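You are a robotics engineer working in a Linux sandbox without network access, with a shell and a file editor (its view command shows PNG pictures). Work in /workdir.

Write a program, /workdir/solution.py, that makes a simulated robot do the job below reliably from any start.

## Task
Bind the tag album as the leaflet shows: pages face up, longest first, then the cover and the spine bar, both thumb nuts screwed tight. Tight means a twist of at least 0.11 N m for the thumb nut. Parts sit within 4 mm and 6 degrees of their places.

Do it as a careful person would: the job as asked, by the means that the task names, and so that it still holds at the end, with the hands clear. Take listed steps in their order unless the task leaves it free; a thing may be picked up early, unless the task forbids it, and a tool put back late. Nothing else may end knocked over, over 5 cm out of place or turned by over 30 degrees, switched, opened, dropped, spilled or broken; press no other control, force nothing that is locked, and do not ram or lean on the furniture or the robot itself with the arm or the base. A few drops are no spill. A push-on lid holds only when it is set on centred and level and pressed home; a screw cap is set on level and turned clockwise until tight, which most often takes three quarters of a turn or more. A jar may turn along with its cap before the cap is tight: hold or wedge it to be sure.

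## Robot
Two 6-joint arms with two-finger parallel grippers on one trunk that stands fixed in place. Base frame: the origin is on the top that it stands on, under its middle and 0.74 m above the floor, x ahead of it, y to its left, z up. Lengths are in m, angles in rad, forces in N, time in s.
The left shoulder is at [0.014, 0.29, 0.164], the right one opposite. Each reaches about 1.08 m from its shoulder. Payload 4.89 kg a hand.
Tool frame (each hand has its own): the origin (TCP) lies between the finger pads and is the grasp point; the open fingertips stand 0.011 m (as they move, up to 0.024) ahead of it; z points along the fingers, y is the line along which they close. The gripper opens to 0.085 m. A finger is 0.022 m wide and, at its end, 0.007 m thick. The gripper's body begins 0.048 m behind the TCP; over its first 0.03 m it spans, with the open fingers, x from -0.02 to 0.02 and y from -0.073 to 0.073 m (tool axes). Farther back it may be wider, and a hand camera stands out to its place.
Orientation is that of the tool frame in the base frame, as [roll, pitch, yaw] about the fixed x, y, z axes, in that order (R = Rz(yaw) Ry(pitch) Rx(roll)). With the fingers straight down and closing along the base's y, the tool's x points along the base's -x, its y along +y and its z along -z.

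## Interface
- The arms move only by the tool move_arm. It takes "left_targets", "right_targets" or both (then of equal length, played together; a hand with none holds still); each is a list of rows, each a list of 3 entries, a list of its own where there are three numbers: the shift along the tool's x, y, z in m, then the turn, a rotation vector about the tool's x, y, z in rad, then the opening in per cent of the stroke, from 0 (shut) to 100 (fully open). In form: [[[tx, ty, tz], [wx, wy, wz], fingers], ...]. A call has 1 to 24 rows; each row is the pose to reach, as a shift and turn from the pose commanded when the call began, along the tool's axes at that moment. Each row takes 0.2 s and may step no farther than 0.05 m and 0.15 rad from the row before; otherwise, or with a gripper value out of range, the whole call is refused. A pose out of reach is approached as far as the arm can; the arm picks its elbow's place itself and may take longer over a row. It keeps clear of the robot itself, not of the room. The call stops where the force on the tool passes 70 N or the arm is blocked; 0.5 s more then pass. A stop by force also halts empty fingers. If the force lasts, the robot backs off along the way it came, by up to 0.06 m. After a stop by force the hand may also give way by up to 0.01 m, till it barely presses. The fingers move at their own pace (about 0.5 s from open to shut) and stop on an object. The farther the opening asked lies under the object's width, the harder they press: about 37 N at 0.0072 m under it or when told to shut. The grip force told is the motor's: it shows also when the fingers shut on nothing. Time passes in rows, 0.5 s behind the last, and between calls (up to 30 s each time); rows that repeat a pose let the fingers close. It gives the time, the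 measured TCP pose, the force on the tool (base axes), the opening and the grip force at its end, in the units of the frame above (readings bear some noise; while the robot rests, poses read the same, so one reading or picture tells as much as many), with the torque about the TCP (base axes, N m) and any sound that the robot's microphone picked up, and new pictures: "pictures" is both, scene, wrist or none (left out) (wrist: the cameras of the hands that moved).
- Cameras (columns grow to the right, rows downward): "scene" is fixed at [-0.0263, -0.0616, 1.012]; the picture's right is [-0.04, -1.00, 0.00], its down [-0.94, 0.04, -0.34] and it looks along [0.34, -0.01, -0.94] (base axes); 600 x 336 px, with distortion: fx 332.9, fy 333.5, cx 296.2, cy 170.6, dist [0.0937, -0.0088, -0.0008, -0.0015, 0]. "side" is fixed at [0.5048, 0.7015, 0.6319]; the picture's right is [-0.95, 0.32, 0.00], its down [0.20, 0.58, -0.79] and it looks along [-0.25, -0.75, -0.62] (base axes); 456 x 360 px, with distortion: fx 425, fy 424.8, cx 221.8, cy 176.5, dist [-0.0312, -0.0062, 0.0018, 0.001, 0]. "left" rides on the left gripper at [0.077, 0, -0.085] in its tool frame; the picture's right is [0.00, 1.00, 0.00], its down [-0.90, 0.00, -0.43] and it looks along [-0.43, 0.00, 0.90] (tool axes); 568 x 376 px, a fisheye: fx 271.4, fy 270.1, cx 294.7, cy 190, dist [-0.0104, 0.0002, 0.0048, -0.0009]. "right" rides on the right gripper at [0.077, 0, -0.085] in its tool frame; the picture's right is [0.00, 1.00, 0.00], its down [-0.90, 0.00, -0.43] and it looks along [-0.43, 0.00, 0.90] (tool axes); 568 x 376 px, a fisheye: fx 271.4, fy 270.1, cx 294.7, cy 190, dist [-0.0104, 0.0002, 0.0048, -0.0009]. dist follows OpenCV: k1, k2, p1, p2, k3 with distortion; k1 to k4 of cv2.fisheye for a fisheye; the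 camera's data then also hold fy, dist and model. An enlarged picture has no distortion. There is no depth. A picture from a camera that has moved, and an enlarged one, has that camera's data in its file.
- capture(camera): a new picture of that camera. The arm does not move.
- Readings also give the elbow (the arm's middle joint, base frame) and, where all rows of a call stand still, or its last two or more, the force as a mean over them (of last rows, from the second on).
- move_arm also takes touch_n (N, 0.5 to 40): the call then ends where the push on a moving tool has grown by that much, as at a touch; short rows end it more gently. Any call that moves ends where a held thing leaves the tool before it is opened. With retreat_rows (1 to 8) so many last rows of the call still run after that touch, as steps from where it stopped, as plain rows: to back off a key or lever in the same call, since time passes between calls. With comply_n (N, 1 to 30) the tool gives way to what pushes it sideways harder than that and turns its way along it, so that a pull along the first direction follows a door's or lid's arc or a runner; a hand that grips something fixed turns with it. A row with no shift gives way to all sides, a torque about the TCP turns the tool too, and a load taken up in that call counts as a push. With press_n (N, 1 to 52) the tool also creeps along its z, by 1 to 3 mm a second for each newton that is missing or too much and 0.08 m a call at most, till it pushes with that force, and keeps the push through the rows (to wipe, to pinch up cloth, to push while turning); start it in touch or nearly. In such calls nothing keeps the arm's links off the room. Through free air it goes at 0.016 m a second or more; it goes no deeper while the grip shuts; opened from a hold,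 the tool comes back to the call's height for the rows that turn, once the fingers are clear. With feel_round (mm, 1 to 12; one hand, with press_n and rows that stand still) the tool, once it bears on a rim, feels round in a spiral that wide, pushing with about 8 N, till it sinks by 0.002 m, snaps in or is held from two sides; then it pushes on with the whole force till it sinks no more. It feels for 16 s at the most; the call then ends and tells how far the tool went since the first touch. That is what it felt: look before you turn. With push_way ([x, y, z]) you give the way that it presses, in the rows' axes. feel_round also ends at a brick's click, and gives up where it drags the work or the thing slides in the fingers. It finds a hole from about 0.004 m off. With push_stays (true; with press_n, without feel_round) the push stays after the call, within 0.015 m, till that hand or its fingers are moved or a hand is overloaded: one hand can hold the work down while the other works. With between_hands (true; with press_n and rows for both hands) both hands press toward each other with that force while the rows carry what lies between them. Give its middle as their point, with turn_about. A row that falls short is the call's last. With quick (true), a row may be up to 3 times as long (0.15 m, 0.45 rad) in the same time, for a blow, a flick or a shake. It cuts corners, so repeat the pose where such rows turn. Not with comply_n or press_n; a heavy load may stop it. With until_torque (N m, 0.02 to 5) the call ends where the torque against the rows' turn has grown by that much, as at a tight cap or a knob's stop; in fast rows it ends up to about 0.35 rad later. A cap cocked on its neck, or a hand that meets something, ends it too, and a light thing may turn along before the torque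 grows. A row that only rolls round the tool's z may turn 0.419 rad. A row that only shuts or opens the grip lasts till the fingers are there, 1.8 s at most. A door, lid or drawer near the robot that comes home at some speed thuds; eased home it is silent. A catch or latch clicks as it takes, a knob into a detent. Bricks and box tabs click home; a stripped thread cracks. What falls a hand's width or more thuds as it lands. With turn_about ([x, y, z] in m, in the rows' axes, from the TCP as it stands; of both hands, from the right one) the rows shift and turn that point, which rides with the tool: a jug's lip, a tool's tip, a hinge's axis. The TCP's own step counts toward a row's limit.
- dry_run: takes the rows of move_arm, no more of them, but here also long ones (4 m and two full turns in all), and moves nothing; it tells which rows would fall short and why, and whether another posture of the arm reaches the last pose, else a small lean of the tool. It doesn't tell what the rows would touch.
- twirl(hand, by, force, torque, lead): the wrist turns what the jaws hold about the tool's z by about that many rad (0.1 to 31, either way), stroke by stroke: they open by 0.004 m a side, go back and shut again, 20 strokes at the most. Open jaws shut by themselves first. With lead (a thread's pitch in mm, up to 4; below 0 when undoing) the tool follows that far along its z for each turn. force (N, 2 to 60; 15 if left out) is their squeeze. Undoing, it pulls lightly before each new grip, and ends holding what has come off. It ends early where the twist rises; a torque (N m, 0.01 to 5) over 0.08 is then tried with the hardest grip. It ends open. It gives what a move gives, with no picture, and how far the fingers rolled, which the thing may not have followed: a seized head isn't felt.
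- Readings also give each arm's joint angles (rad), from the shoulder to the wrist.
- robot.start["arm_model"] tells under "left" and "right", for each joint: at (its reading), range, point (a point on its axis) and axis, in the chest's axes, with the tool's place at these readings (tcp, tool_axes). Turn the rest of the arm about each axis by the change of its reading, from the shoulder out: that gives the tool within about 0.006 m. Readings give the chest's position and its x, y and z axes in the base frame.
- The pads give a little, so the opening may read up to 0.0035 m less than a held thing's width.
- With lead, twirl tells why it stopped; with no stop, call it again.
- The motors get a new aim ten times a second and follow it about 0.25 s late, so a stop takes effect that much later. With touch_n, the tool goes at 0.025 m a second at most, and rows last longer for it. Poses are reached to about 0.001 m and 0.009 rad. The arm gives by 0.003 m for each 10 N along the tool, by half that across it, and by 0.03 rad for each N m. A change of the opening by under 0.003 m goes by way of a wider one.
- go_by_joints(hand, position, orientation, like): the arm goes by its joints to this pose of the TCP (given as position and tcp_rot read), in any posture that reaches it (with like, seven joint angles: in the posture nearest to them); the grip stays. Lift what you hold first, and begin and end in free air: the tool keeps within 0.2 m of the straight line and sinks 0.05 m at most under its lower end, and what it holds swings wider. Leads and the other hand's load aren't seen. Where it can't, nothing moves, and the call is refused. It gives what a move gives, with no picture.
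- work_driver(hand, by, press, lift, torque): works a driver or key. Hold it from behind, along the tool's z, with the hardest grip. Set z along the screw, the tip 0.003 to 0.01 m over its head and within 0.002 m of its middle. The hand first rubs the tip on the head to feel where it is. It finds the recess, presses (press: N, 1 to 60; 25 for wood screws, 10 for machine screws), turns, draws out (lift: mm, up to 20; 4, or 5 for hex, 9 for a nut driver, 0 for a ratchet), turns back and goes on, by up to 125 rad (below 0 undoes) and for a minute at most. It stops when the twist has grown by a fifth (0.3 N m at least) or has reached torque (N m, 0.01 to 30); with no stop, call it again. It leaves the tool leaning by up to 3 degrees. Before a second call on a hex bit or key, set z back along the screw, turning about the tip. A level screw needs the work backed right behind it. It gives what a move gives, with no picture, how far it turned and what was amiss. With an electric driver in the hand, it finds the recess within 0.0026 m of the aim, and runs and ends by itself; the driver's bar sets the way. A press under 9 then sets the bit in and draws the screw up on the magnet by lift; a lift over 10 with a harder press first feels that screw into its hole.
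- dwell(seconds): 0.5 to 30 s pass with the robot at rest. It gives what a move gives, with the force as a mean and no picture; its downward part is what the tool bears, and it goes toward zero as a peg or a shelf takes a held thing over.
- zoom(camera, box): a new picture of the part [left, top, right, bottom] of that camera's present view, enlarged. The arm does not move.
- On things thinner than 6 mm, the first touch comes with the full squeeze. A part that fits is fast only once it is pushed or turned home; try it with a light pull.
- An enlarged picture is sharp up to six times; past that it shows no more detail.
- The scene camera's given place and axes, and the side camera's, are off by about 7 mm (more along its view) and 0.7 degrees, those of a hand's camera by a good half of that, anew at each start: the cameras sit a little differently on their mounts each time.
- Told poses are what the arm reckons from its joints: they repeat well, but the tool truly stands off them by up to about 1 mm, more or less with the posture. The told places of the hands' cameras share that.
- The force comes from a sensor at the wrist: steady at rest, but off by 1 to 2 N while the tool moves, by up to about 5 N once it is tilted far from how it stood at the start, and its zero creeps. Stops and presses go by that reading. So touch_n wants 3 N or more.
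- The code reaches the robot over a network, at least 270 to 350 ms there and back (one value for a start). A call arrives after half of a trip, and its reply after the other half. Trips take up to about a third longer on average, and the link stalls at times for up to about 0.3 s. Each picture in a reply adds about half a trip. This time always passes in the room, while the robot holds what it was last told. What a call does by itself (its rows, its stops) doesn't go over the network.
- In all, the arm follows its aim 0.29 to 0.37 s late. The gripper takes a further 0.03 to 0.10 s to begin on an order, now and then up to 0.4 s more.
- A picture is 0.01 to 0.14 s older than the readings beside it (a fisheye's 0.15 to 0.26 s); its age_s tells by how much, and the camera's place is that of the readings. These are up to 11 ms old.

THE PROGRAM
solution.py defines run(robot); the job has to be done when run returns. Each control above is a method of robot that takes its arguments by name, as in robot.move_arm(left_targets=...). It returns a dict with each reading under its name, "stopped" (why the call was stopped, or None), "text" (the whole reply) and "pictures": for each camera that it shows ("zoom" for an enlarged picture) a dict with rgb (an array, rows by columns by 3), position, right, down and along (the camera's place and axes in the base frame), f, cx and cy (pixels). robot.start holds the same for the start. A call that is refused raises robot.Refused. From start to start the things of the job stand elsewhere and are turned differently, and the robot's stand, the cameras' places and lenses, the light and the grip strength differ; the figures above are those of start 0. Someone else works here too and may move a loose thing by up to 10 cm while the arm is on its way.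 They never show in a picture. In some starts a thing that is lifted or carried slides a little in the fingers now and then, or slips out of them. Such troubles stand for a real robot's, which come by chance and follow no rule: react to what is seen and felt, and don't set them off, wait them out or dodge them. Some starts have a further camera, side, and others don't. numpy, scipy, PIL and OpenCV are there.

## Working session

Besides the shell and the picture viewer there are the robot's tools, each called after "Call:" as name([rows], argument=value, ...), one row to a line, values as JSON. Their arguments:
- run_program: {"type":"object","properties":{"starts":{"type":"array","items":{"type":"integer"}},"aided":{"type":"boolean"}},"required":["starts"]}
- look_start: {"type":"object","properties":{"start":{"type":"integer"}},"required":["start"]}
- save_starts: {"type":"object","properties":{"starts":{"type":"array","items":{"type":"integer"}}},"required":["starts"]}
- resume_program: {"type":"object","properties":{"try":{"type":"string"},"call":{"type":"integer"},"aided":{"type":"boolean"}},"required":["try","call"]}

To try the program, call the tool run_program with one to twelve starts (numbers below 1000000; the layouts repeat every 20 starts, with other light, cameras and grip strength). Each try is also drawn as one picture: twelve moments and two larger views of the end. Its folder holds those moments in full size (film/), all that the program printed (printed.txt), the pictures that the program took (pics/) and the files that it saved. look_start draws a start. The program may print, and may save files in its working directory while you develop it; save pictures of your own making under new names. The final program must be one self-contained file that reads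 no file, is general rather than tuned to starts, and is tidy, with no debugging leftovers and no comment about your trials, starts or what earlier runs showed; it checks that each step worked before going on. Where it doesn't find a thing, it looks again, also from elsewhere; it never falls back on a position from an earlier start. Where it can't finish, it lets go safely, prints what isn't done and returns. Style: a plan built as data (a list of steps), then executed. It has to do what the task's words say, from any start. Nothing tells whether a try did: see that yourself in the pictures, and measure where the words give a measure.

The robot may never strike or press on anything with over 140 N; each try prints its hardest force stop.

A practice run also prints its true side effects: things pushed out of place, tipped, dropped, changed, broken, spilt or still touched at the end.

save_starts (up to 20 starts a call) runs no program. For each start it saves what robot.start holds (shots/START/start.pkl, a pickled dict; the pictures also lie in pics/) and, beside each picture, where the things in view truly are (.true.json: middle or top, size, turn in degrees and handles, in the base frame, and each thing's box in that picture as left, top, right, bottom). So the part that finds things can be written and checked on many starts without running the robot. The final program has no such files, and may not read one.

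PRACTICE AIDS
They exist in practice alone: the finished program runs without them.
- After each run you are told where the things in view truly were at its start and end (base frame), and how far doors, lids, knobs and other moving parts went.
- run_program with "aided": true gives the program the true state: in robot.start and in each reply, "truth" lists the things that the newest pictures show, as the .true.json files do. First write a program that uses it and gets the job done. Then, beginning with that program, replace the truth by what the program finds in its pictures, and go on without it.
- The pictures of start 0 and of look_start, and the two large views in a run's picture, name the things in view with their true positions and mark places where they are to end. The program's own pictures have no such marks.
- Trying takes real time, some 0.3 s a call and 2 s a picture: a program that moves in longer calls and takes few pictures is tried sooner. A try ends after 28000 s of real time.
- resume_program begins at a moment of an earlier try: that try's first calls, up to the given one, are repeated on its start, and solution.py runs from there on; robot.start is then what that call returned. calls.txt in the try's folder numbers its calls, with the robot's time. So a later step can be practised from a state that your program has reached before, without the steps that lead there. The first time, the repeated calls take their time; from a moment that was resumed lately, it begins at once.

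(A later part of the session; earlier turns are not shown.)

View /tmp/m6.png

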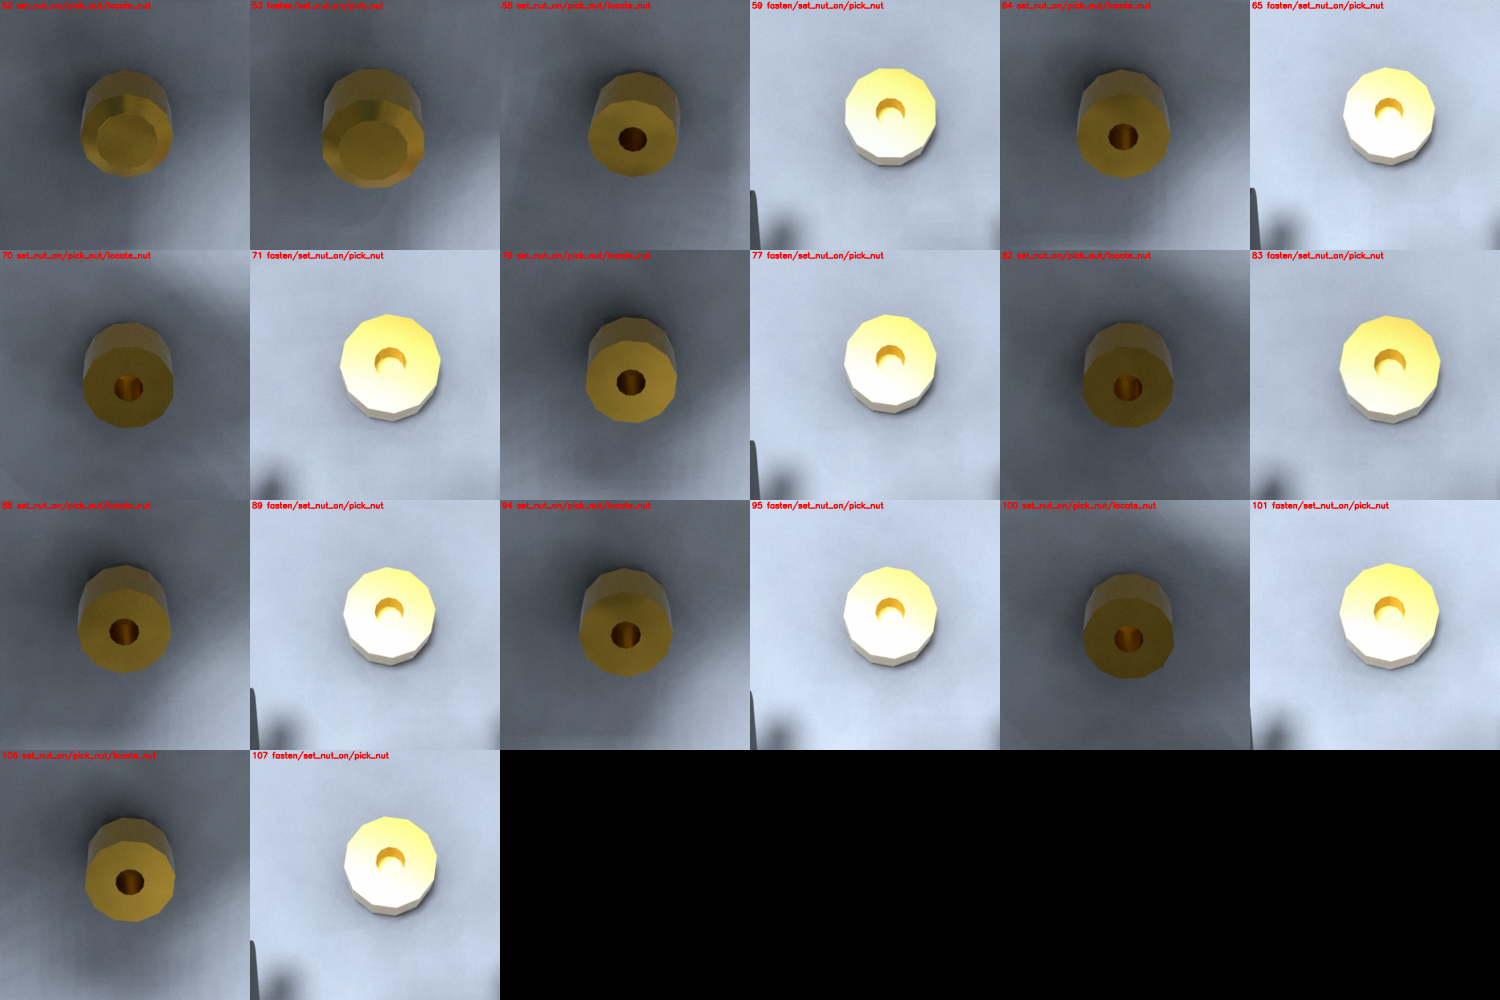

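```bash
cd /workdir && wc -l dev/p*.py && cat dev/p2b_parts.py
```

```text
  228 dev/p1_geometry.py
  109 dev/p2a_fit.py
  260 dev/p2b_parts.py
  228 dev/p3_hand.py
  339 dev/p4_bench.py
  499 dev/p5_job.py
 1663 total


# ---------------------------------------------------------------- the parts

WIDTH, THICKNESS = 0.056, 0.004       # of the pages, the cover and the bar
POSTS = (-0.018, 0.018)               # to either side of the album's middle line
POST_HEIGHT = 0.040
BACK_LENGTH, LIP = 0.170, 0.012       # LIP: from the holes to the spine end
LABELS = {"page": (-0.0821, -0.0219, 0.0402), "cover": (-0.0801, -0.0199, 0.0302)}     # from, to, width
NUT_RADIUS, NUT_HEIGHT = 0.009, 0.014
LOWEST, HIGHEST = -0.02, 0.10         # where a part at rest may seem to be
FREE = (0.02, 0.02, 0.02, 0.3, 0.3, 0.3)
FLAT = (0.02, 0.02, 0.02, 0.002, 0.002, 0.3)
GRIPPED = (0.02, 0.02, 0.02, 0.035, 0.01, 0.007)
ROUND = (0.01, 0.01, 0.01, 0.4, 0.4, 0.001)
TURNED_OVER = Pose(-THICKNESS * UP, turn([np.pi, 0, 0]))


def face_points(low, high, z):
    return np.array([[x, y, z] for x in np.linspace(low, high, int((high - low) / 0.005) + 2)
                     for y in np.linspace(-WIDTH / 2, WIDTH / 2, 13)])


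@dataclass(eq=False)
class Plate:
    """A page, the cover or the bar. Its origin is on top between the holes; x points to the spine end."""
    kind: str
    length: float
    lip: float = LIP
    colour: np.ndarray = None
    pose: Pose = None
    home: Pose = None

    def __str__(self):
        return f"the {self.length / MM:.0f} mm page" if self.kind == "page" else f"the {self.kind}"

    def corners(self, z=0.0):
        return rectangle(self.lip - self.length, self.lip, WIDTH, z)

    @property
    def centre(self):
        return np.array([self.lip - self.length / 2, 0, -THICKNESS / 2])

    @property
    def bulk(self):
        return face_points(self.lip - self.length, self.lip, -THICKNESS / 2)

    @property
    def supports(self):
        """Points on the two ribs that it lies on at first."""
        if self.kind == "bar":
            ribs = [[x, y] for x in (-0.006, 0, 0.006) for y in (-0.012, -0.006, 0.006, 0.012)]
        else:
            ribs = [[self.centre[0] + end * (self.length / 2 - inset), y] for end in (-1, 1)
                    for inset in (0.022, 0.030) for y in np.linspace(-0.02, 0.02, 9)]
        return self.home.at([[x, y, -THICKNESS] for x, y in ribs])

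    def covers(self, point):
        x, y, _ = self.pose.inverse().at(point) - self.centre
        return abs(x) < self.length / 2 and abs(y) < WIDTH / 2

    @property
    def edges(self):
        if self.kind not in LABELS:       # the bar's sides mirror what is near: only its top shows plainly
            return np.concatenate([drawn(self.corners())] + [drawn(circle(0.0033, 0, y)) for y in POSTS])
        body = solid(self.corners(-THICKNESS), self.corners())
        holes = [solid(circle(0.003, -THICKNESS, y)[::-1], circle(0.003, 0, y)[::-1]) for y in POSTS]
        label = drawn(rectangle(*LABELS[self.kind], 0.45 * MM))
        return np.concatenate([body[body[:, 0, 0] > self.lip - self.length + 3 * MM], label, *holes])

    def colour_in(self, view, pose):
        """The tint between the holes and along the margins."""
        points = [[x, y, 0] for x in np.linspace(-0.018, 0.008, 9) for y in (-0.008, 0, 0.008)]
        points += [[x, y, 0] for x in np.linspace(-0.08, -0.02, 9) for y in (-0.024, 0.024)]
        points = pose.at(points)[None]
        tints = tint(view.sample(view.smooth, points))[view.shows(points)]
        return np.median(tints, axis=0) if len(tints) else np.full(3, np.inf)

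    def length_in(self, view, pose):
        """How far it is to the first clear edge behind the label, or None if that does not show."""
        lengths = np.arange(0.097, BACK_LENGTH + 0.02, 0.1 * MM)
        z = -THICKNESS if pose.inverse().at(view.camera.p)[0] < self.lip - self.length else 0
        points = pose.at([[[self.lip - length, y, z] for y in np.linspace(-0.02, 0.02, 11)] for length in lengths])
        strength = np.linalg.norm([np.median(view.sample(slope, points), axis=1) for slope in view.slopes], axis=(0, 2))
        first = int(np.argmax((strength > 2 * view.faint) & (np.gradient(strength) > 0)))
        end = first + int(np.argmax(strength[first:first + 40]))
        return float(lengths[end]) if end and view.shows(points[end]).all() else None


def post_edges(posts, bare):
    """The top stretch of these posts, in the axes of the back: its origin is between their feet."""
    edges = []
    for y in posts:
        tip = circle(1.5 * MM, POST_HEIGHT, y)
        shaft = solid(circle(2.5 * MM, POST_HEIGHT - bare, y), circle(2.5 * MM, POST_HEIGHT - MM, y), tip)
        edges += [shaft[shaft[:, 0, 2] > POST_HEIGHT - bare + 0.1 * MM], drawn(tip)]
    return np.concatenate(edges)


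BACK_CORNERS = rectangle(LIP - BACK_LENGTH, LIP, WIDTH, 0.0)
BACK_PARTS = drawn(BACK_CORNERS), post_edges(POSTS, POST_HEIGHT)
BACK_EDGES = np.concatenate(BACK_PARTS)
BAR_HOLES = np.concatenate([drawn(circle(0.00315, 0, y, 32)) for y in POSTS])
NUT_TOP = circle(0.0059, NUT_HEIGHT / 2)
NUT_RINGS = [circle(NUT_RADIUS, -NUT_HEIGHT / 2), circle(NUT_RADIUS, NUT_HEIGHT / 2 - 0.0025), NUT_TOP]
NUT_EDGES = np.concatenate([solid(*NUT_RINGS), drawn(NUT_TOP), drawn(circle(0.003, -NUT_HEIGHT / 2), -UP)])


@dataclass(eq=False)
class Nut:
    """A thumb nut. Its origin is its middle; z points from its hole to its closed top."""
    pose: Pose
    bulk = np.concatenate(NUT_RINGS)


# ---------------------------------------------------------------- finding the parts

def rectangle_poses(view, corners):
    """The poses, face to the camera, in which a rectangle would look like one of the view's quads."""
    poses = []
    middle = corners.mean(axis=0)
    for quad in view.quads:
        flat = (quad - view.middle) / view.focal
        if cv2.contourArea(flat.astype(np.float32), oriented=True) > 0:
            flat = flat[::-1]
        for first in range(4):
            _, turns, shifts, errors = cv2.solvePnPGeneric(
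                corners - middle, np.roll(flat, first, axis=0), np.eye(3), None, flags=cv2.SOLVEPNP_IPPE)
            for spin, shift, error in zip(turns, shifts, errors.ravel()):
                if error * shift[2, 0] < 1.5 * MM:
                    pose = view.camera @ Pose(shift.ravel(), turn(spin.ravel())) @ level(-middle, 0)
                    if LOWEST < pose.at(middle)[2] < HIGHEST:
                        poses.append(pose)
    return poses


def clusters(items, place, distance):
    """Groups the items whose places lie close together."""
    groups = []
    for item in items:
        for group in groups:
            if np.linalg.norm(place(group[0]) - place(item)) < distance:
                group.append(item)
                break
        else:
            groups.append([item])
    return groups


def merged(points, distance):
    return [np.median(group, axis=0) for group in clusters(points, np.array, distance)]


def labelled_plates(view):
    """The pages and the cover that lie face up and show whole, with their lengths and colours."""
    stubs = {kind: Plate(kind, BACK_LENGTH).edges for kind in LABELS}
    stubs = {kind: edges[edges[:, 0, 0] > -0.085] for kind, edges in stubs.items()}
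    guesses = [(kind, pose) for kind, label in LABELS.items()
               for pose in rectangle_poses(view, rectangle(*label, 0)) if pose.tilt < 0.5]
    plates = []
    for group in clusters(guesses, lambda guess: view.project(guess[1].at([-0.051, 0, 0])), 20):
        matches = {kind: best_fit(edges, [view], [pose for own, pose in group if own == kind], 2 * MM, FREE, tries=3)
                   for kind, edges in stubs.items()}
        kind = max(matches, key=lambda name: matches[name].support)
        pose = matches[kind].pose
        if matches[kind].support > 0.78 and view.shows(pose.at(stubs[kind][:, 0])).all():
            plate = Plate(kind, 0.12, pose=pose)
            plate.colour = plate.colour_in(view, pose)
            plate.length = plate.length_in(view, pose)
            if plate.length:
                plates.append(plate)
    return plates


def distinct_plates(sightings):
    """One plate for all sightings at one place; of two places with one colour and length, the later counts."""
    plates = [Plate(group[-1].kind, float(np.median([plate.length for plate in group])), pose=group[-1].pose,
                    colour=np.median([plate.colour for plate in group], axis=0))
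              for group in clusters(sightings, lambda plate: plate.pose.p, 0.03)]
    return [group[-1] for group in clusters(plates, lambda plate: np.r_[plate.colour, 40 * plate.length], 0.3)]


def find_plate(plate, view, guesses=()):
    """The plate's pose in a view, at one of the guesses or else anywhere; None if it does not show."""
    edges = plate.edges

    def plausible(pose):
        if abs(unit(view.camera.p - pose.at(plate.centre)) @ pose.R[:, 2]) < 0.3:
            return False
        return plate.colour is None or np.linalg.norm(plate.colour_in(view, pose) - plate.colour) < 0.25

    outlines = rectangle_poses(view, plate.corners())
    candidates = outlines + list(guesses)
    if plate.kind in LABELS:
        candidates += [pose @ TURNED_OVER for pose in outlines]
        candidates += rectangle_poses(view, rectangle(*LABELS[plate.kind], 0))
    match = best_fit(edges, [view], list(filter(plausible, candidates)), 2 * MM, FREE, tries=10)
    if not match.pose or view.shows(match.pose.at(edges[:, 0])).mean() < 0.6 or not plausible(match.pose):
        return None
    foreseen = any(np.linalg.norm(guess.p - match.pose.p) < 0.01 for guess in guesses)
    return match.pose if match.support > (0.72 if foreseen or plate.kind in LABELS else 0.8) else None


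def find_back(views):
    """The bare back's pose, from a pair of brass patches as far apart as its posts; else None."""
    guesses = []
    for view in views:
        spots = merged([view.on_plane(ray, 0.034) for ray, thin, _ in view.brass if thin < 0.05], 4 * MM)
        poses = [level((one + other) / 2 - UP * POST_HEIGHT / 2, heading_of(np.cross(one - other, UP)))
                 for one in spots for other in spots if abs(np.linalg.norm(one - other) - np.ptp(POSTS)) < 3 * MM]
        guesses += [pose for pose in poses if view.shows(pose.at(BACK_EDGES[:, 0])).mean() > 0.85]
    poses = [fit(BACK_EDGES, views, guess @ level([0, 0, 0], spin), 3 * MM, FLAT).pose
             for guess in guesses for spin in (-0.04, 0, 0.04)]
    matches = [min((judge(part, views, pose, 0.3 * MM) for part in BACK_PARTS), key=lambda match: match.support)
               for pose in poses if pose]
    match = max(matches, key=lambda match: match.support, default=Match())
    return match.pose if match.support > 0.27 else None


def nut_spots(view, but=()):
    """Where golden patches of a nut's size and shape lie, but for those of the nuts at these points."""
    spots = []
    for ray, thin, long in view.brass:
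        distance = 0.019 / np.sqrt(thin * long + 1e-9)
        z = view.camera.p[2] + distance * ray[2]
        known = any(np.linalg.norm(np.cross(point - view.camera.p, ray)) < 0.011 for point in but)
        if long < 1.6 * thin and LOWEST - 0.2 * distance < z < HIGHEST and not known:
            spots.append(view.on_plane(ray, np.clip(z, NUT_HEIGHT / 2, 0.055)))
    return merged(spots, 0.025)


def fit_nut(views, guesses, reach):
    """The pose of a nut near one of the guesses, or None."""
    match = best_fit(NUT_EDGES, views, guesses, reach, ROUND, tries=len(guesses))
    if match.support < 0.68:
        return None
    red, _, blue = views[-1].sample(views[-1].smooth, match.pose.at(0.85 * Nut.bulk)[None])[0].T
    return match.pose if np.percentile((blue + 6) / (red + 6), 30) < 0.5 else None


def find_nut(view, spot):
    """The pose of a nut that stands, leans, lies or is upside down at this spot, or None."""
    axes = [UP, -UP] + [turn(way(heading) * tilt) @ UP for tilt, count in ((0.6, 6), (np.pi / 2, 12), (2.5, 6))
                        for heading in np.arange(count) * 2 * np.pi / count]
    guesses = [Pose(spot + shift * axis, swing(UP, axis)) for axis in axes for shift in (-1.5 * MM, 0, 1.5 * MM)]
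    return fit_nut([view], guesses, 2 * MM)


def camera_error(views, poses, keys):
    """How a camera truly sits, from one still thing's fitted poses in several views; and the misfit."""
    seen = [view.project(pose.at(keys)) for view, pose in zip(views, poses)]

    def misfit(values):
        error, points = ORIGIN.nudged(values[:6]), poses[0].nudged(values[6:]).at(keys)
        gaps = [(view.project(points, view.told @ error) - pixels).ravel() / view.focal[0] * 0.17
                for view, pixels in zip(views, seen)]
        return np.r_[np.concatenate(gaps) / (0.3 * MM), values[:3] / 0.006, values[3:6] / 0.01]

    result = least_squares(misfit, np.zeros(12), x_scale=MM)
    return ORIGIN.nudged(result.x[:6]), 0.3 * MM * float(np.sqrt(np.mean(result.fun[:-6] ** 2)))
```

```bash
cd /workdir && cat dev/p5_job.py
```

```text
# ---------------------------------------------------------------- the job

PAGES = 6
HOVER = 0.004               # a part waits this far over the posts
SEATED = 0.0025             # and is home when it lies no farther over its seat
TIP_OVERHANG = 0.0065       # how far the fingertips reach below a plate
NUT_GRIP = 0.0205           # from the TCP to the middle of a nut in the fingers
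NUT_OPENING = 2 * NUT_RADIUS + PLAY
PITCH = 0.001
TIGHT, SNUG = 0.12, 0.16    # the least twist that is accepted, and the one that is aimed at
NUDGES = MM * np.array([[0, 0, 0], [-0.7, 0, 0], [0.8, 0, 0], [0, 0.9, 0], [0, -0.9, 0], [-1.6, 0, 0], [1.6, 0, 0]])
AROUND = [1.3 * MM * way(heading) for heading in np.arange(6) * np.pi / 3] + [np.zeros(3)]
STEEP, TURNING_ROWS = 1.4, 16       # a plate that is turned over is stood on the board at this angle
RIB_HEIGHT = 0.009


class Job(Bench):
    """The steps of the plan. Each begins by looking at how things are, so that it can be tried again."""

    # getting ready

    def make_room(self):
        for hand in (self.other, self.hand):
            hand.rise(0.33)
            hand.move(Pose(np.array([min(hand.aim.p[0], 0.56), hand.aim.p[1], 0.38]), hand.aim.R))
        self.other.park()
        self.hand.stand_by()

    def calibrate(self, name):
        """Finds how a hand's camera truly sits, by looking at one label from all round."""
        if self.hand.name != name:
            self.change_hands()
        hand = self.hand
        plates = next(filter(None, (labelled_plates(view) for view in self.search(MID_BENCH))), None)
        if not plates:
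            raise Trouble("no label is to be found")
        plates.sort(key=lambda plate: 10 * hand.strain(plate.pose.p) + np.linalg.norm(plate.pose.p - MID_BENCH))
        plate = plates[self.doubts % len(plates)]
        label, edges = rectangle(*LABELS[plate.kind], 0.45 * MM), plate.edges[plate.edges[:, 0, 0] < -0.012]
        middle = plate.pose.at(label.mean(axis=0))
        plane = hand.plane(Pose(middle, fingers_down(0)))
        views, poses = [], []
        for roll, height, lean in ((0.9, 0.13, 0), (0.9, 0.075, 0), (0.9, 0.08, 0.4), (2.5, 0.075, 0),
                                   (4.1, 0.075, 0), (4.1, 0.08, 0.4)):
            station = Pose(middle + height * UP, fingers_down(plane + roll, lean))
            if self.choose([(0, [station])], STROKE):
                hand.travel(station)
                view = hand.look(plate.pose.at(label), 0.03)
                guesses = [pose for pose in rectangle_poses(view, label) if pose.R[:, 0] @ plate.pose.R[:, 0] > 0.9]
                match = best_fit(edges, [view], guesses, 2 * MM, FREE)
                if match.support > 0.7:
                    views.append(view)
                    poses.append(match.pose)
        error, misfit = camera_error(views, poses, label) if len(views) >= 5 else (None, np.inf)
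        if misfit > 0.5 * MM:
            self.doubts += 1
            raise Trouble("the views of the label do not agree")
        hand.camera_error = error

    def survey(self):
        """Finds all the parts and sorts the pages by their length."""
        views, seen = [], []
        bar = Plate("bar", 0.0197, lip=0.00985)
        for stations in SWEEPS:
            for view in self.sweep(stations):
                views.append(view)
                seen += labelled_plates(view)
                bar.pose = bar.pose or find_plate(bar, view)
            plates = distinct_plates(seen)
            pages = sorted((plate for plate in plates if plate.kind == "page"), key=lambda page: -page.length)
            covers = [plate for plate in plates if plate.kind == "cover"]
            self.back = find_back(views)
            if len(pages) == PAGES and len(covers) == 1 and bar.pose and self.back:
                break
        else:
            raise Trouble("not all parts are to be found")
        self.plates = pages + covers + [bar]
        for plate in self.plates:
            plate.home = level(plate.pose.p, plate.pose.heading)
        self.far_limit = max(plate.pose.at(plate.corners())[:, 0].max() for plate in self.plates) + 0.04
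        spots = [spot for view in views for spot in self.loose_spots(view)]
        self.note_nuts([spot for spot in spots if not any(plate.covers(spot) for plate in self.plates)])

    def measure_back(self):
        view = self.view_of(self.back.at(BACK_CORNERS), 0.015, self.back.heading)
        close = self.hand.look([self.back.at(POST_HEIGHT * UP)], 0.035)
        match = fit(BACK_EDGES, [view, close], self.back, 2 * MM, FLAT)
        if match.support < 0.5:
            self.doubts += 1
            self.back = find_back(list(self.sweep(SWEEPS[0]))) or self.back
            raise Trouble("the back is not where it seemed to be")
        self.back = level(match.pose.p, match.pose.heading)
        self.hand.back_height = self.back.p[2]
        self.view_album()

    # pages, cover and bar

    def height_on_posts(self, plate):
        """How far over its seat a plate hangs face up on both posts; None if it does not."""
        holes = (self.back.inverse() @ plate.pose).at([[0, y, 0] for y in POSTS])
        gaps = np.abs(holes[:, 0]), np.abs(np.sort(holes[:, 1]) - POSTS)
        right_way = plate.kind == "bar" or plate.pose.R[:, 0] @ self.back.R[:, 0] > 0.8
        below_tips = holes[:, 2].max() - THICKNESS < POST_HEIGHT - MM
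        if np.max(gaps) < 2 * MM and plate.pose.tilt < 0.5 and right_way and below_tips:
            return float(holes[:, 2].max() - (self.stacked + 1) * THICKNESS)
        return None

    @staticmethod
    def section(plate, shift=0.0):
        x = plate.centre[0] + shift
        return plate.pose.at([[x, y, z] for y in (-WIDTH / 2, WIDTH / 2) for z in (0, -THICKNESS)])

    def plate_grasps(self, plate):
        """Ways to take a plate across its width, as (cost, poses)."""
        pitch = np.arcsin(plate.pose.R[2, 0])
        shifts = (0,) if plate.kind == "bar" else (0, 0.015, -0.015, 0.03, -0.03)
        options = []
        for end, share, shift in product((1, -1), (1, 0) if abs(pitch) > 0.1 else (1,), shifts):
            lean = np.clip(share * end * pitch, LEAST_LEAN, MOST_LEAN)
            axes = fingers_down(heading_of(end * plate.pose.R[:, 0]), lean)
            section = self.section(plate, shift) @ axes
            middle = (section.min(axis=0) + section.max(axis=0)) / 2
            middle[2] = section[:, 2].max() + TIP_OVERHANG - tip_depth(np.ptp(section[:, 1]))
            grasp = Pose(axes @ middle, axes)
            backward = end < 0 and plate.kind != "bar"
            cost = 10 * abs(shift) + (1 - share) * abs(pitch) + backward + self.roll_cost(grasp)
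            options.append((cost, [grasp.backed_off(0.04), grasp]))
        return options

    def pick_plate(self, plate, options):
        """Grips a plate in the best of these ways, and gives the poses that are to follow."""
        poses = self.choose_grasp(options, WIDTH + PLAY, plate)
        if not poses:
            raise self.out_of_reach(plate.pose.at(plate.centre), plate)
        approach, grasp, *onward = poses
        width = float(np.ptp(self.section(plate) @ grasp.R[:, 1]))
        self.hand.opening = width + PLAY
        self.hand.travel(approach)
        self.grip(plate, grasp, width)
        if plate.kind == "bar" and self.held.R[0, 0] < 0:
            self.held = self.held @ TURNED_ROUND
        return onward

    def route_to_posts(self, plate):
        """A plate that lies past either end of the album is lined up with it before it passes over it."""
        x = (self.back.inverse() @ plate.pose).p[0]
        past_an_end = x - plate.length > 0.02 or x + BACK_LENGTH < -0.02
        places = [[x, 0, 0], [0, 0, 0]] if past_an_end else [[0, 0, 0]]
        return [self.back @ level(place, 0) @ self.held.inverse() for place in places]

    def measure_in_hand(self, plate):
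        guess = self.hand.pose @ self.held
        view = self.hand.look(guess.at(plate.corners()), 0.010)
        guesses = [guess.shifted(-z * UP) for z in (0, 0.004)]
        pose = find_plate(plate, view, guesses)
        if plate.kind == "bar":       # its rounded rim misleads, and its holes are what counts
            guesses = [guess @ level(MM * np.array(shift), 0) for shift in product((-3, 0, 3), (-1, 1), (-4, -2, 0, 2))]
            guesses += [Pose(pose.p, guess.R)] if pose else []
            match = best_fit(BAR_HOLES, [view], guesses, 2 * MM, GRIPPED, tries=len(guesses))
            pose = match.pose if match.support > 0.7 else None
        if not pose:
            raise Trouble(f"{plate} does not show in the fingers")
        self.held = self.hand.pose.inverse() @ pose

    def thread_plate(self, plate):
        """Lowers the plate's holes over the posts and lets it go."""
        hand = self.hand
        for nudge in NUDGES:
            self.measure_in_hand(plate)
            over = self.back @ level(nudge + (POST_HEIGHT + THICKNESS + HOVER) * UP, 0) @ self.held.inverse()
            if over.tilt < np.pi - 0.3:
                raise Trouble(f"{plate} sits askew in the fingers")
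            hand.move(over, step=0.005, rest=1)
            drop = POST_HEIGHT + HOVER - self.stacked * THICKNESS - 0.002
            hand.line(over.shifted(-drop * UP), step=0.004, touch_n=5)
            if over.p[2] - hand.pose.p[2] > HOVER + (0.002 if plate.kind == "bar" else 0.004):
                self.let_go()
                hand.rise()
                return
            hand.move(over, rest=1)
        raise Trouble(f"{plate} does not go over the posts")

    def turning_path(self, plate, end):
        """The poses that take a plate by one end, swing it past the upright and lay it over on its ribs."""
        along, arm = way(heading_of(end * plate.pose.R[:, 0])), plate.length - 0.013
        start = plate.pose.at(plate.centre) + (plate.length / 2 - arm) * along

        def tool(pivot, lean):
            return Pose(pivot, fingers_down(heading_of(-along), lean)).backed_off(tip_depth(WIDTH) - 0.006)

        finish = plate.home.at(plate.centre) + (plate.length / 2 - 0.023) * along
        raising, laying = [], []
        for share in np.linspace(1, 0, TURNING_ROWS):     # the free end is dragged a little, never pushed
            behind = arm * (1 - np.cos(share * STEEP)) + 0.03 * share ** 3
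            height = max(arm * np.sin(share * STEEP) - RIB_HEIGHT - THICKNESS / 2, 0.003)
            laying.append((finish - behind * along + height * UP, share * (np.pi - STEEP - 0.4)))
        for share in np.linspace(0, 1, TURNING_ROWS):
            angle = share * (np.pi - STEEP)
            height = 0.012 + arm * np.sin(min(angle, np.pi / 2))
            raising.append((start + share * (laying[0][0] - start) * [1, 1, 0] + height * UP, angle - 0.4))
        return [tool(start, -0.4).backed_off(0.04), tool(start, -0.4)] + [tool(*row) for row in raising + laying]

    def turn_over(self, plate):
        """Turns a plate like the page of a book: its free end rests on the board while it pivots in the fingers."""
        hand, obstacles = self.hand, self.obstacles(but=plate)
        paths = [self.turning_path(plate, end) for end in (1, -1)]
        path = self.pick_plate(plate, [(sum(struck(pose, WIDTH + PLAY, obstacles).any() for pose in path), path)
                                       for path in paths])
        raising, laying = path[:TURNING_ROWS], path[TURNING_ROWS:]
        hand.arrived(raising[-1], hand.play(raising + raising[-1:]))
        hand.line(laying[0].shifted(-0.006 * UP), step=0.003, touch_n=3)
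        offset = np.clip(hand.pose.p[2] - laying[0].p[2], -0.006, 0.012) * UP
        hand.play([pose.shifted(share * offset) for pose, share in zip(laying, np.linspace(1, 0, TURNING_ROWS))])
        self.let_go()
        hand.rise()
        plate.pose = plate.home

    def bring(self, plate):
        """Takes a plate to the posts, or first to its ribs if it is face down or lies badly in the fingers."""
        if self.stacked and all(hand.strain(plate.home.at(plate.centre)) >= 1 for hand in (self.hand, self.other)):
            previous = self.plates[self.stacked - 1]      # neither hand can work there, and these ribs are free
            plate.home = previous.home @ level(previous.centre - plate.centre, 0)
        off = (plate.home.inverse() @ plate.pose).at(plate.centre) - plate.centre
        in_line = abs(plate.pose.R[:, 0] @ plate.home.R[:, 0]) > 0.98
        if plate.pose.tilt > np.pi - 0.1 and in_line and np.linalg.norm(off) < 0.015:
            self.turn_over(plate)
            return
        self.pick_plate(plate, self.plate_grasps(plate))
        if self.held.tilt < np.pi - 0.2:
            self.put_plate_back()
        else:
            self.carry(*self.route_to_posts(plate))
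            self.thread_plate(plate)

    def settle(self, plate, alone):
        """Frees a plate that hangs on the posts: squares it up with the pile, or grips it alone and shakes it down."""
        hand, x = self.hand, max(plate.centre[0], -0.016)
        tips = plate.pose.at([x, 0, -THICKNESS]) if alone else self.seat(self.stacked).at([x, 0, -2 * THICKNESS])
        grasp = Pose(tips + tip_depth(WIDTH) * UP, fingers_down(self.back.heading))
        hand.opening = WIDTH + PLAY
        hand.travel(grasp.at_height(TRANSIT))
        hand.line(grasp, step=0.004, touch_n=4)
        hand.set_fingers(WIDTH - 0.0065)
        if alone:
            hand.play([hand.aim.shifted(nudge) for nudge in AROUND], press_n=3)
        hand.set_fingers(WIDTH + PLAY)
        hand.rise()

    def feel_top(self, x):
        """The height at which the fingertips meet the album at this place on its middle line."""
        hand = self.hand
        hand.opening = 0.006
        press = Pose(self.seat(self.stacked).at([x, 0, tip_depth(0)]), fingers_down(self.back.heading))
        hand.travel(press.at_height(TRANSIT))
        hand.line(press.shifted(-2 * THICKNESS * UP), step=0.003, touch_n=5)
        height = hand.pose.p[2]
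        hand.rise()
        return height

    def seated(self, plate, height):
        """The bar is too small to show a gap beneath it, so its step over the cover is felt."""
        if plate.kind == "bar":
            return abs(self.feel_top(0) - self.feel_top(-0.025) - THICKNESS) < 1.3 * MM
        return height < SEATED

    def stack(self, index):
        plate = self.plates[index]
        for round_number in range(8):
            self.locate_plate(plate)
            height = self.height_on_posts(plate)
            if height is None:
                self.bring(plate)
            elif self.seated(plate, height):
                self.stacked = index + 1
                return
            else:
                self.settle(plate, alone=round_number % 3 == 2)
        raise Trouble(f"{plate} does not come to lie on its seat")

    # nuts

    def nut_on(self, post):
        """The pose of a nut that sits on this post, as seen from where the hand is, or None."""
        view = self.hand.look([self.back.at([0, post, POST_HEIGHT + 0.002])], 0.02)
        guesses = [self.back @ level([0, post, z], 0) for z in np.arange(0.039, 0.046, 0.002)]
        pose = fit_nut([view], guesses, 1.5 * MM)
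        return pose if pose and pose.tilt < 0.2 and np.linalg.norm((pose.p - guesses[0].p)[:2]) < 0.003 else None

    def check_post(self, post):
        """The pose of the nut on a post, or None; a nut that should be there is looked for from several sides."""
        for _ in range(3 if post in self.capped else 1):
            self.view_album()
            nut = self.nut_on(post)
            if nut:
                self.capped.add(post)
                return nut
            self.doubts += post in self.capped
        self.capped.discard(post)
        return None

    def nut_grasps(self, nut):
        """Ways to take a nut across its sides, the cheaper the more upright it can then be set down.

        One that lies with no room at its sides is taken slantwise or by its ends, to bring it into the open.
        """
        upright = nut.pose.tilt < 0.1
        axis = UP if upright else nut.pose.R[:, 2]
        ground = nut.pose.at(nut.bulk)[:, 2].min()
        options = []
        for heading in (self.back.heading if upright else heading_of(axis)) + np.arange(24) * np.pi / 12:
            matching = np.clip(-np.arctan2(axis @ way(heading), axis[2]), LEAST_LEAN, MOST_LEAN)
            slantwise = abs(np.cross(UP, way(heading)) @ axis) > 0.15
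            leans = {round(lean, 2) for lean in (matching, LEAST_LEAN, 0, 0.35, MOST_LEAN)}
            for lean, shift in product(leans, (0, 0.005, -0.005) if upright or slantwise else (0,)):
                axes = fingers_down(heading, lean)
                grasp = Pose(nut.pose.p, axes) @ level([shift, 0, -NUT_GRIP], 0)
                lowest = grasp.at([[x, 0, tip_depth(2 * NUT_RADIUS)] for x in (-0.011, 0.011)])[:, 2].min()
                grasp = grasp.shifted(max(ground + 0.0015 - lowest, 0) * UP)
                askew = np.arctan2(axes[:, 0] @ axis, -axes[:, 2] @ axis)
                left_over = abs(askew - np.clip(askew, LEAST_LEAN, MOST_LEAN))
                cost = 5 + abs(axes[:, 1] @ axis) if slantwise else 3 * left_over + (abs(askew) > 0.1)
                cost += 0.5 * abs(lean) + 60 * abs(shift) + self.roll_cost(grasp)
                options.append((cost, [grasp.backed_off(0.04), grasp]))
        return options

    def pick_nut(self, goal):
        """Finds a nut, checks its pose from the hand's way in as well, and grips it."""
        views = [self.locate_nut(goal)]
        hand, nut = self.hand, self.nuts[0]
        for _ in range(3):
            poses = self.choose_grasp(self.nut_grasps(nut), NUT_OPENING, nut)
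            if not poses:
                raise self.out_of_reach(nut.pose.p, "the nut")
            hand.opening = 0.04
            hand.travel(poses[0])
            views = [views[-1], hand.look([nut.pose.p], 0.018)]
            before, pose = nut.pose, fit_nut(views, [nut.pose], 2 * MM)
            if pose and pose.R[:, 2] @ before.R[:, 2] > 0.99:
                nut.pose = pose
                hand.set_fingers(NUT_OPENING)
                leeway = 0.0 if pose.tilt < 0.1 else 2 * NUT_RADIUS - NUT_HEIGHT
                self.grip(nut, poses[-1].shifted(pose.p - before.p), 2 * NUT_RADIUS, leeway)
                return
            pose = pose or find_nut(views[-1], before.p)
            if not pose:
                self.doubts += 1
                raise Trouble("the nut is no longer where it was")
            nut.pose = pose
        raise Trouble("the views of the nut do not agree")

    def thread_nut(self, post):
        """Measures the nut in the fingers, lowers it until the post's tip is in its hole and lets it go."""
        hand, tip = self.hand, self.back.at([0, post, POST_HEIGHT])
        mouth, axes = np.array([0, 0, -NUT_HEIGHT / 2]), fingers_down(self.back.heading)
        over = Pose(tip + HOVER * UP - axes @ self.held.at(mouth), axes)
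        if not self.choose([(0, [over])], NUT_OPENING, but=self.load):
            raise self.out_of_reach(tip, "the post")
        self.carry(over)
        guess = hand.pose @ self.held
        view = hand.look([guess.p], 0.016)
        pose = fit_nut([view], [guess.shifted(z * MM * UP) for z in (0, -3, -6)], 2 * MM) or find_nut(view, guess.p)
        if not pose:
            raise Trouble("the nut does not show in the fingers")
        self.held = hand.pose.inverse() @ pose
        if pose.tilt > 0.25:
            raise Trouble("the nut sits askew in the fingers")
        axes = swing(pose.R[:, 2], UP) @ hand.pose.R if pose.tilt > 0.05 else hand.aim.R
        over = Pose(tip + HOVER * UP - axes @ self.held.at(mouth), axes)
        hand.move(over, step=0.005, rest=1)
        hand.line(over.shifted(-(HOVER + 0.007) * UP), step=0.002, touch_n=4)
        if over.p[2] - hand.pose.p[2] < HOVER + 1.5 * MM:
            self.feel_for_hole(over.at_height(hand.pose.p[2]))
        self.let_go()
        hand.rise(TRANSIT + 0.005)

    def feel_for_hole(self, first):
        """Tries places round the first touch until the nut sinks. It is barely lifted, as it may have caught."""
        hand = self.hand
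        for nudge in AROUND:
            raised = first.shifted(nudge + 1.2 * MM * UP)
            hand.play([hand.aim.at_height(raised.p[2]), raised])
            hand.line(raised.shifted(-0.006 * UP), step=0.002, touch_n=4)
            if hand.pose.p[2] < first.p[2] - 1.5 * MM:
                return

    def set_nut_on(self, post):
        """Sets a loose nut on a post, unless one is there."""
        for _ in range(6):
            if self.check_post(post):
                return
            self.pick_nut(self.back.at([0, post, 0]))
            if self.held.tilt < np.pi - 0.15:
                self.stand_nut_up()
            else:
                self.thread_nut(post)
                self.capped.add(post)
                if self.check_post(post):
                    self.nuts.pop(0)
                    return
        raise Trouble("the nut does not come to sit on its post")

    def fasten(self, post):
        """Puts a nut on a post, spins it down on the bar and turns it tight."""
        self.set_nut_on(post)
        self.use_hand_at(self.back.at([0, post, 0]))
        hand, seat = self.hand, self.seat(self.stacked - 1).p[2] + NUT_HEIGHT / 2
        for _ in range(8):
            nut = self.nut_on(post) or self.check_post(post)
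            if not nut:
                raise Trouble("the nut is not on its post")
            hand.opening = NUT_OPENING
            grasp = Pose(nut.p + NUT_GRIP * UP, fingers_down(self.back.heading))
            if hand.pose.p[2] > grasp.p[2] + 0.01:
                hand.travel(grasp.at_height(TRANSIT + 0.005))
                hand.arrived(grasp, hand.line(grasp, step=0.004, touch_n=5))
            else:
                hand.play(hand.arc(hand.aim, grasp, 0.005))
            if nut.p[2] < seat + 1.5 * MM and hand.wrench(SNUG) > TIGHT:
                hand.rise(TRANSIT + 0.005)
                return
            hand.twirl(min(2 * np.pi * max(nut.p[2] - seat, 0) / PITCH + 8, 22), SNUG - 0.01, PITCH)
        raise Trouble("the nut does not get tight")

    # the end, and after trouble

    def withdraw(self):
        self.hand.stand_by()

    def free_hand(self):
        """Puts down what the hand holds, notes where a lost part fell, and goes up."""
        hand = self.hand
        try:
            if hand.holding and isinstance(self.load, Nut):
                self.stand_nut_up()
            elif hand.holding:
                self.put_plate_back()
        except Trouble as trouble:
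            print(f"the part could not be put back: {trouble}")
            if hand.holding:
                hand.line(hand.aim.at_height(0.015), step=0.004, touch_n=3)
        if self.load:
            lost = self.load
            self.let_go()
            lost.pose = lost.pose.at_height(min(lost.pose.p[2], 0.02))
        elif hand.pose.p[2] < TRANSIT - 2 * MM:
            hand.set_fingers(min(hand.width + PLAY, STROKE))
            hand.line(hand.aim.backed_off(0.03))
        if hand.pose.p[2] < TRANSIT - 2 * MM:
            hand.line(hand.aim.at_height(TRANSIT))

    def recover(self):
        self.free_hand()
        if self.hand.back_height:
            self.locate_album()


ATTEMPTS = 10
PLAN = [
    ("make room for one hand to work", Job.make_room, ()),
    ("calibrate the right hand's camera", Job.calibrate, ("right",)),
    ("find the parts", Job.survey, ()),
    ("measure the back with the right hand", Job.measure_back, ()),
    ("calibrate the left hand's camera", Job.calibrate, ("left",)),
    ("measure the back with the left hand", Job.measure_back, ()),
    *[(f"put page {index + 1} on the posts", Job.stack, (index,)) for index in range(PAGES)],
    ("put the cover on", Job.stack, (PAGES,)),
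    ("put the spine bar on", Job.stack, (PAGES + 1,)),
    ("screw the first nut tight", Job.fasten, (POSTS[0],)),
    ("screw the second nut tight", Job.fasten, (POSTS[1],)),
    ("check the first nut again", Job.fasten, (POSTS[0],)),
    ("take the hand away", Job.withdraw, ()),
]


def carry_out(job, title, step, arguments):
    """Tries one step until it works; tells whether it did."""
    job.doubts = 0
    for attempt in range(ATTEMPTS):
        try:
            if attempt:
                job.recover()
            step(job, *arguments)
            print(f"done: {title}")
            return True
        except (Trouble, cv2.error, np.linalg.LinAlgError) as trouble:
            print(f"trouble ({title}): {trouble}")
    return False


def run(robot):
    job = Job(robot)
    for number, (title, step, arguments) in enumerate(PLAN):
        if not carry_out(job, title, step, arguments):
            print("NOT DONE: " + "; ".join(title for title, _, _ in PLAN[number:]))
            if carry_out(job, "let go", Job.free_hand, ()):
                carry_out(job, *PLAN[-1])
            return
```

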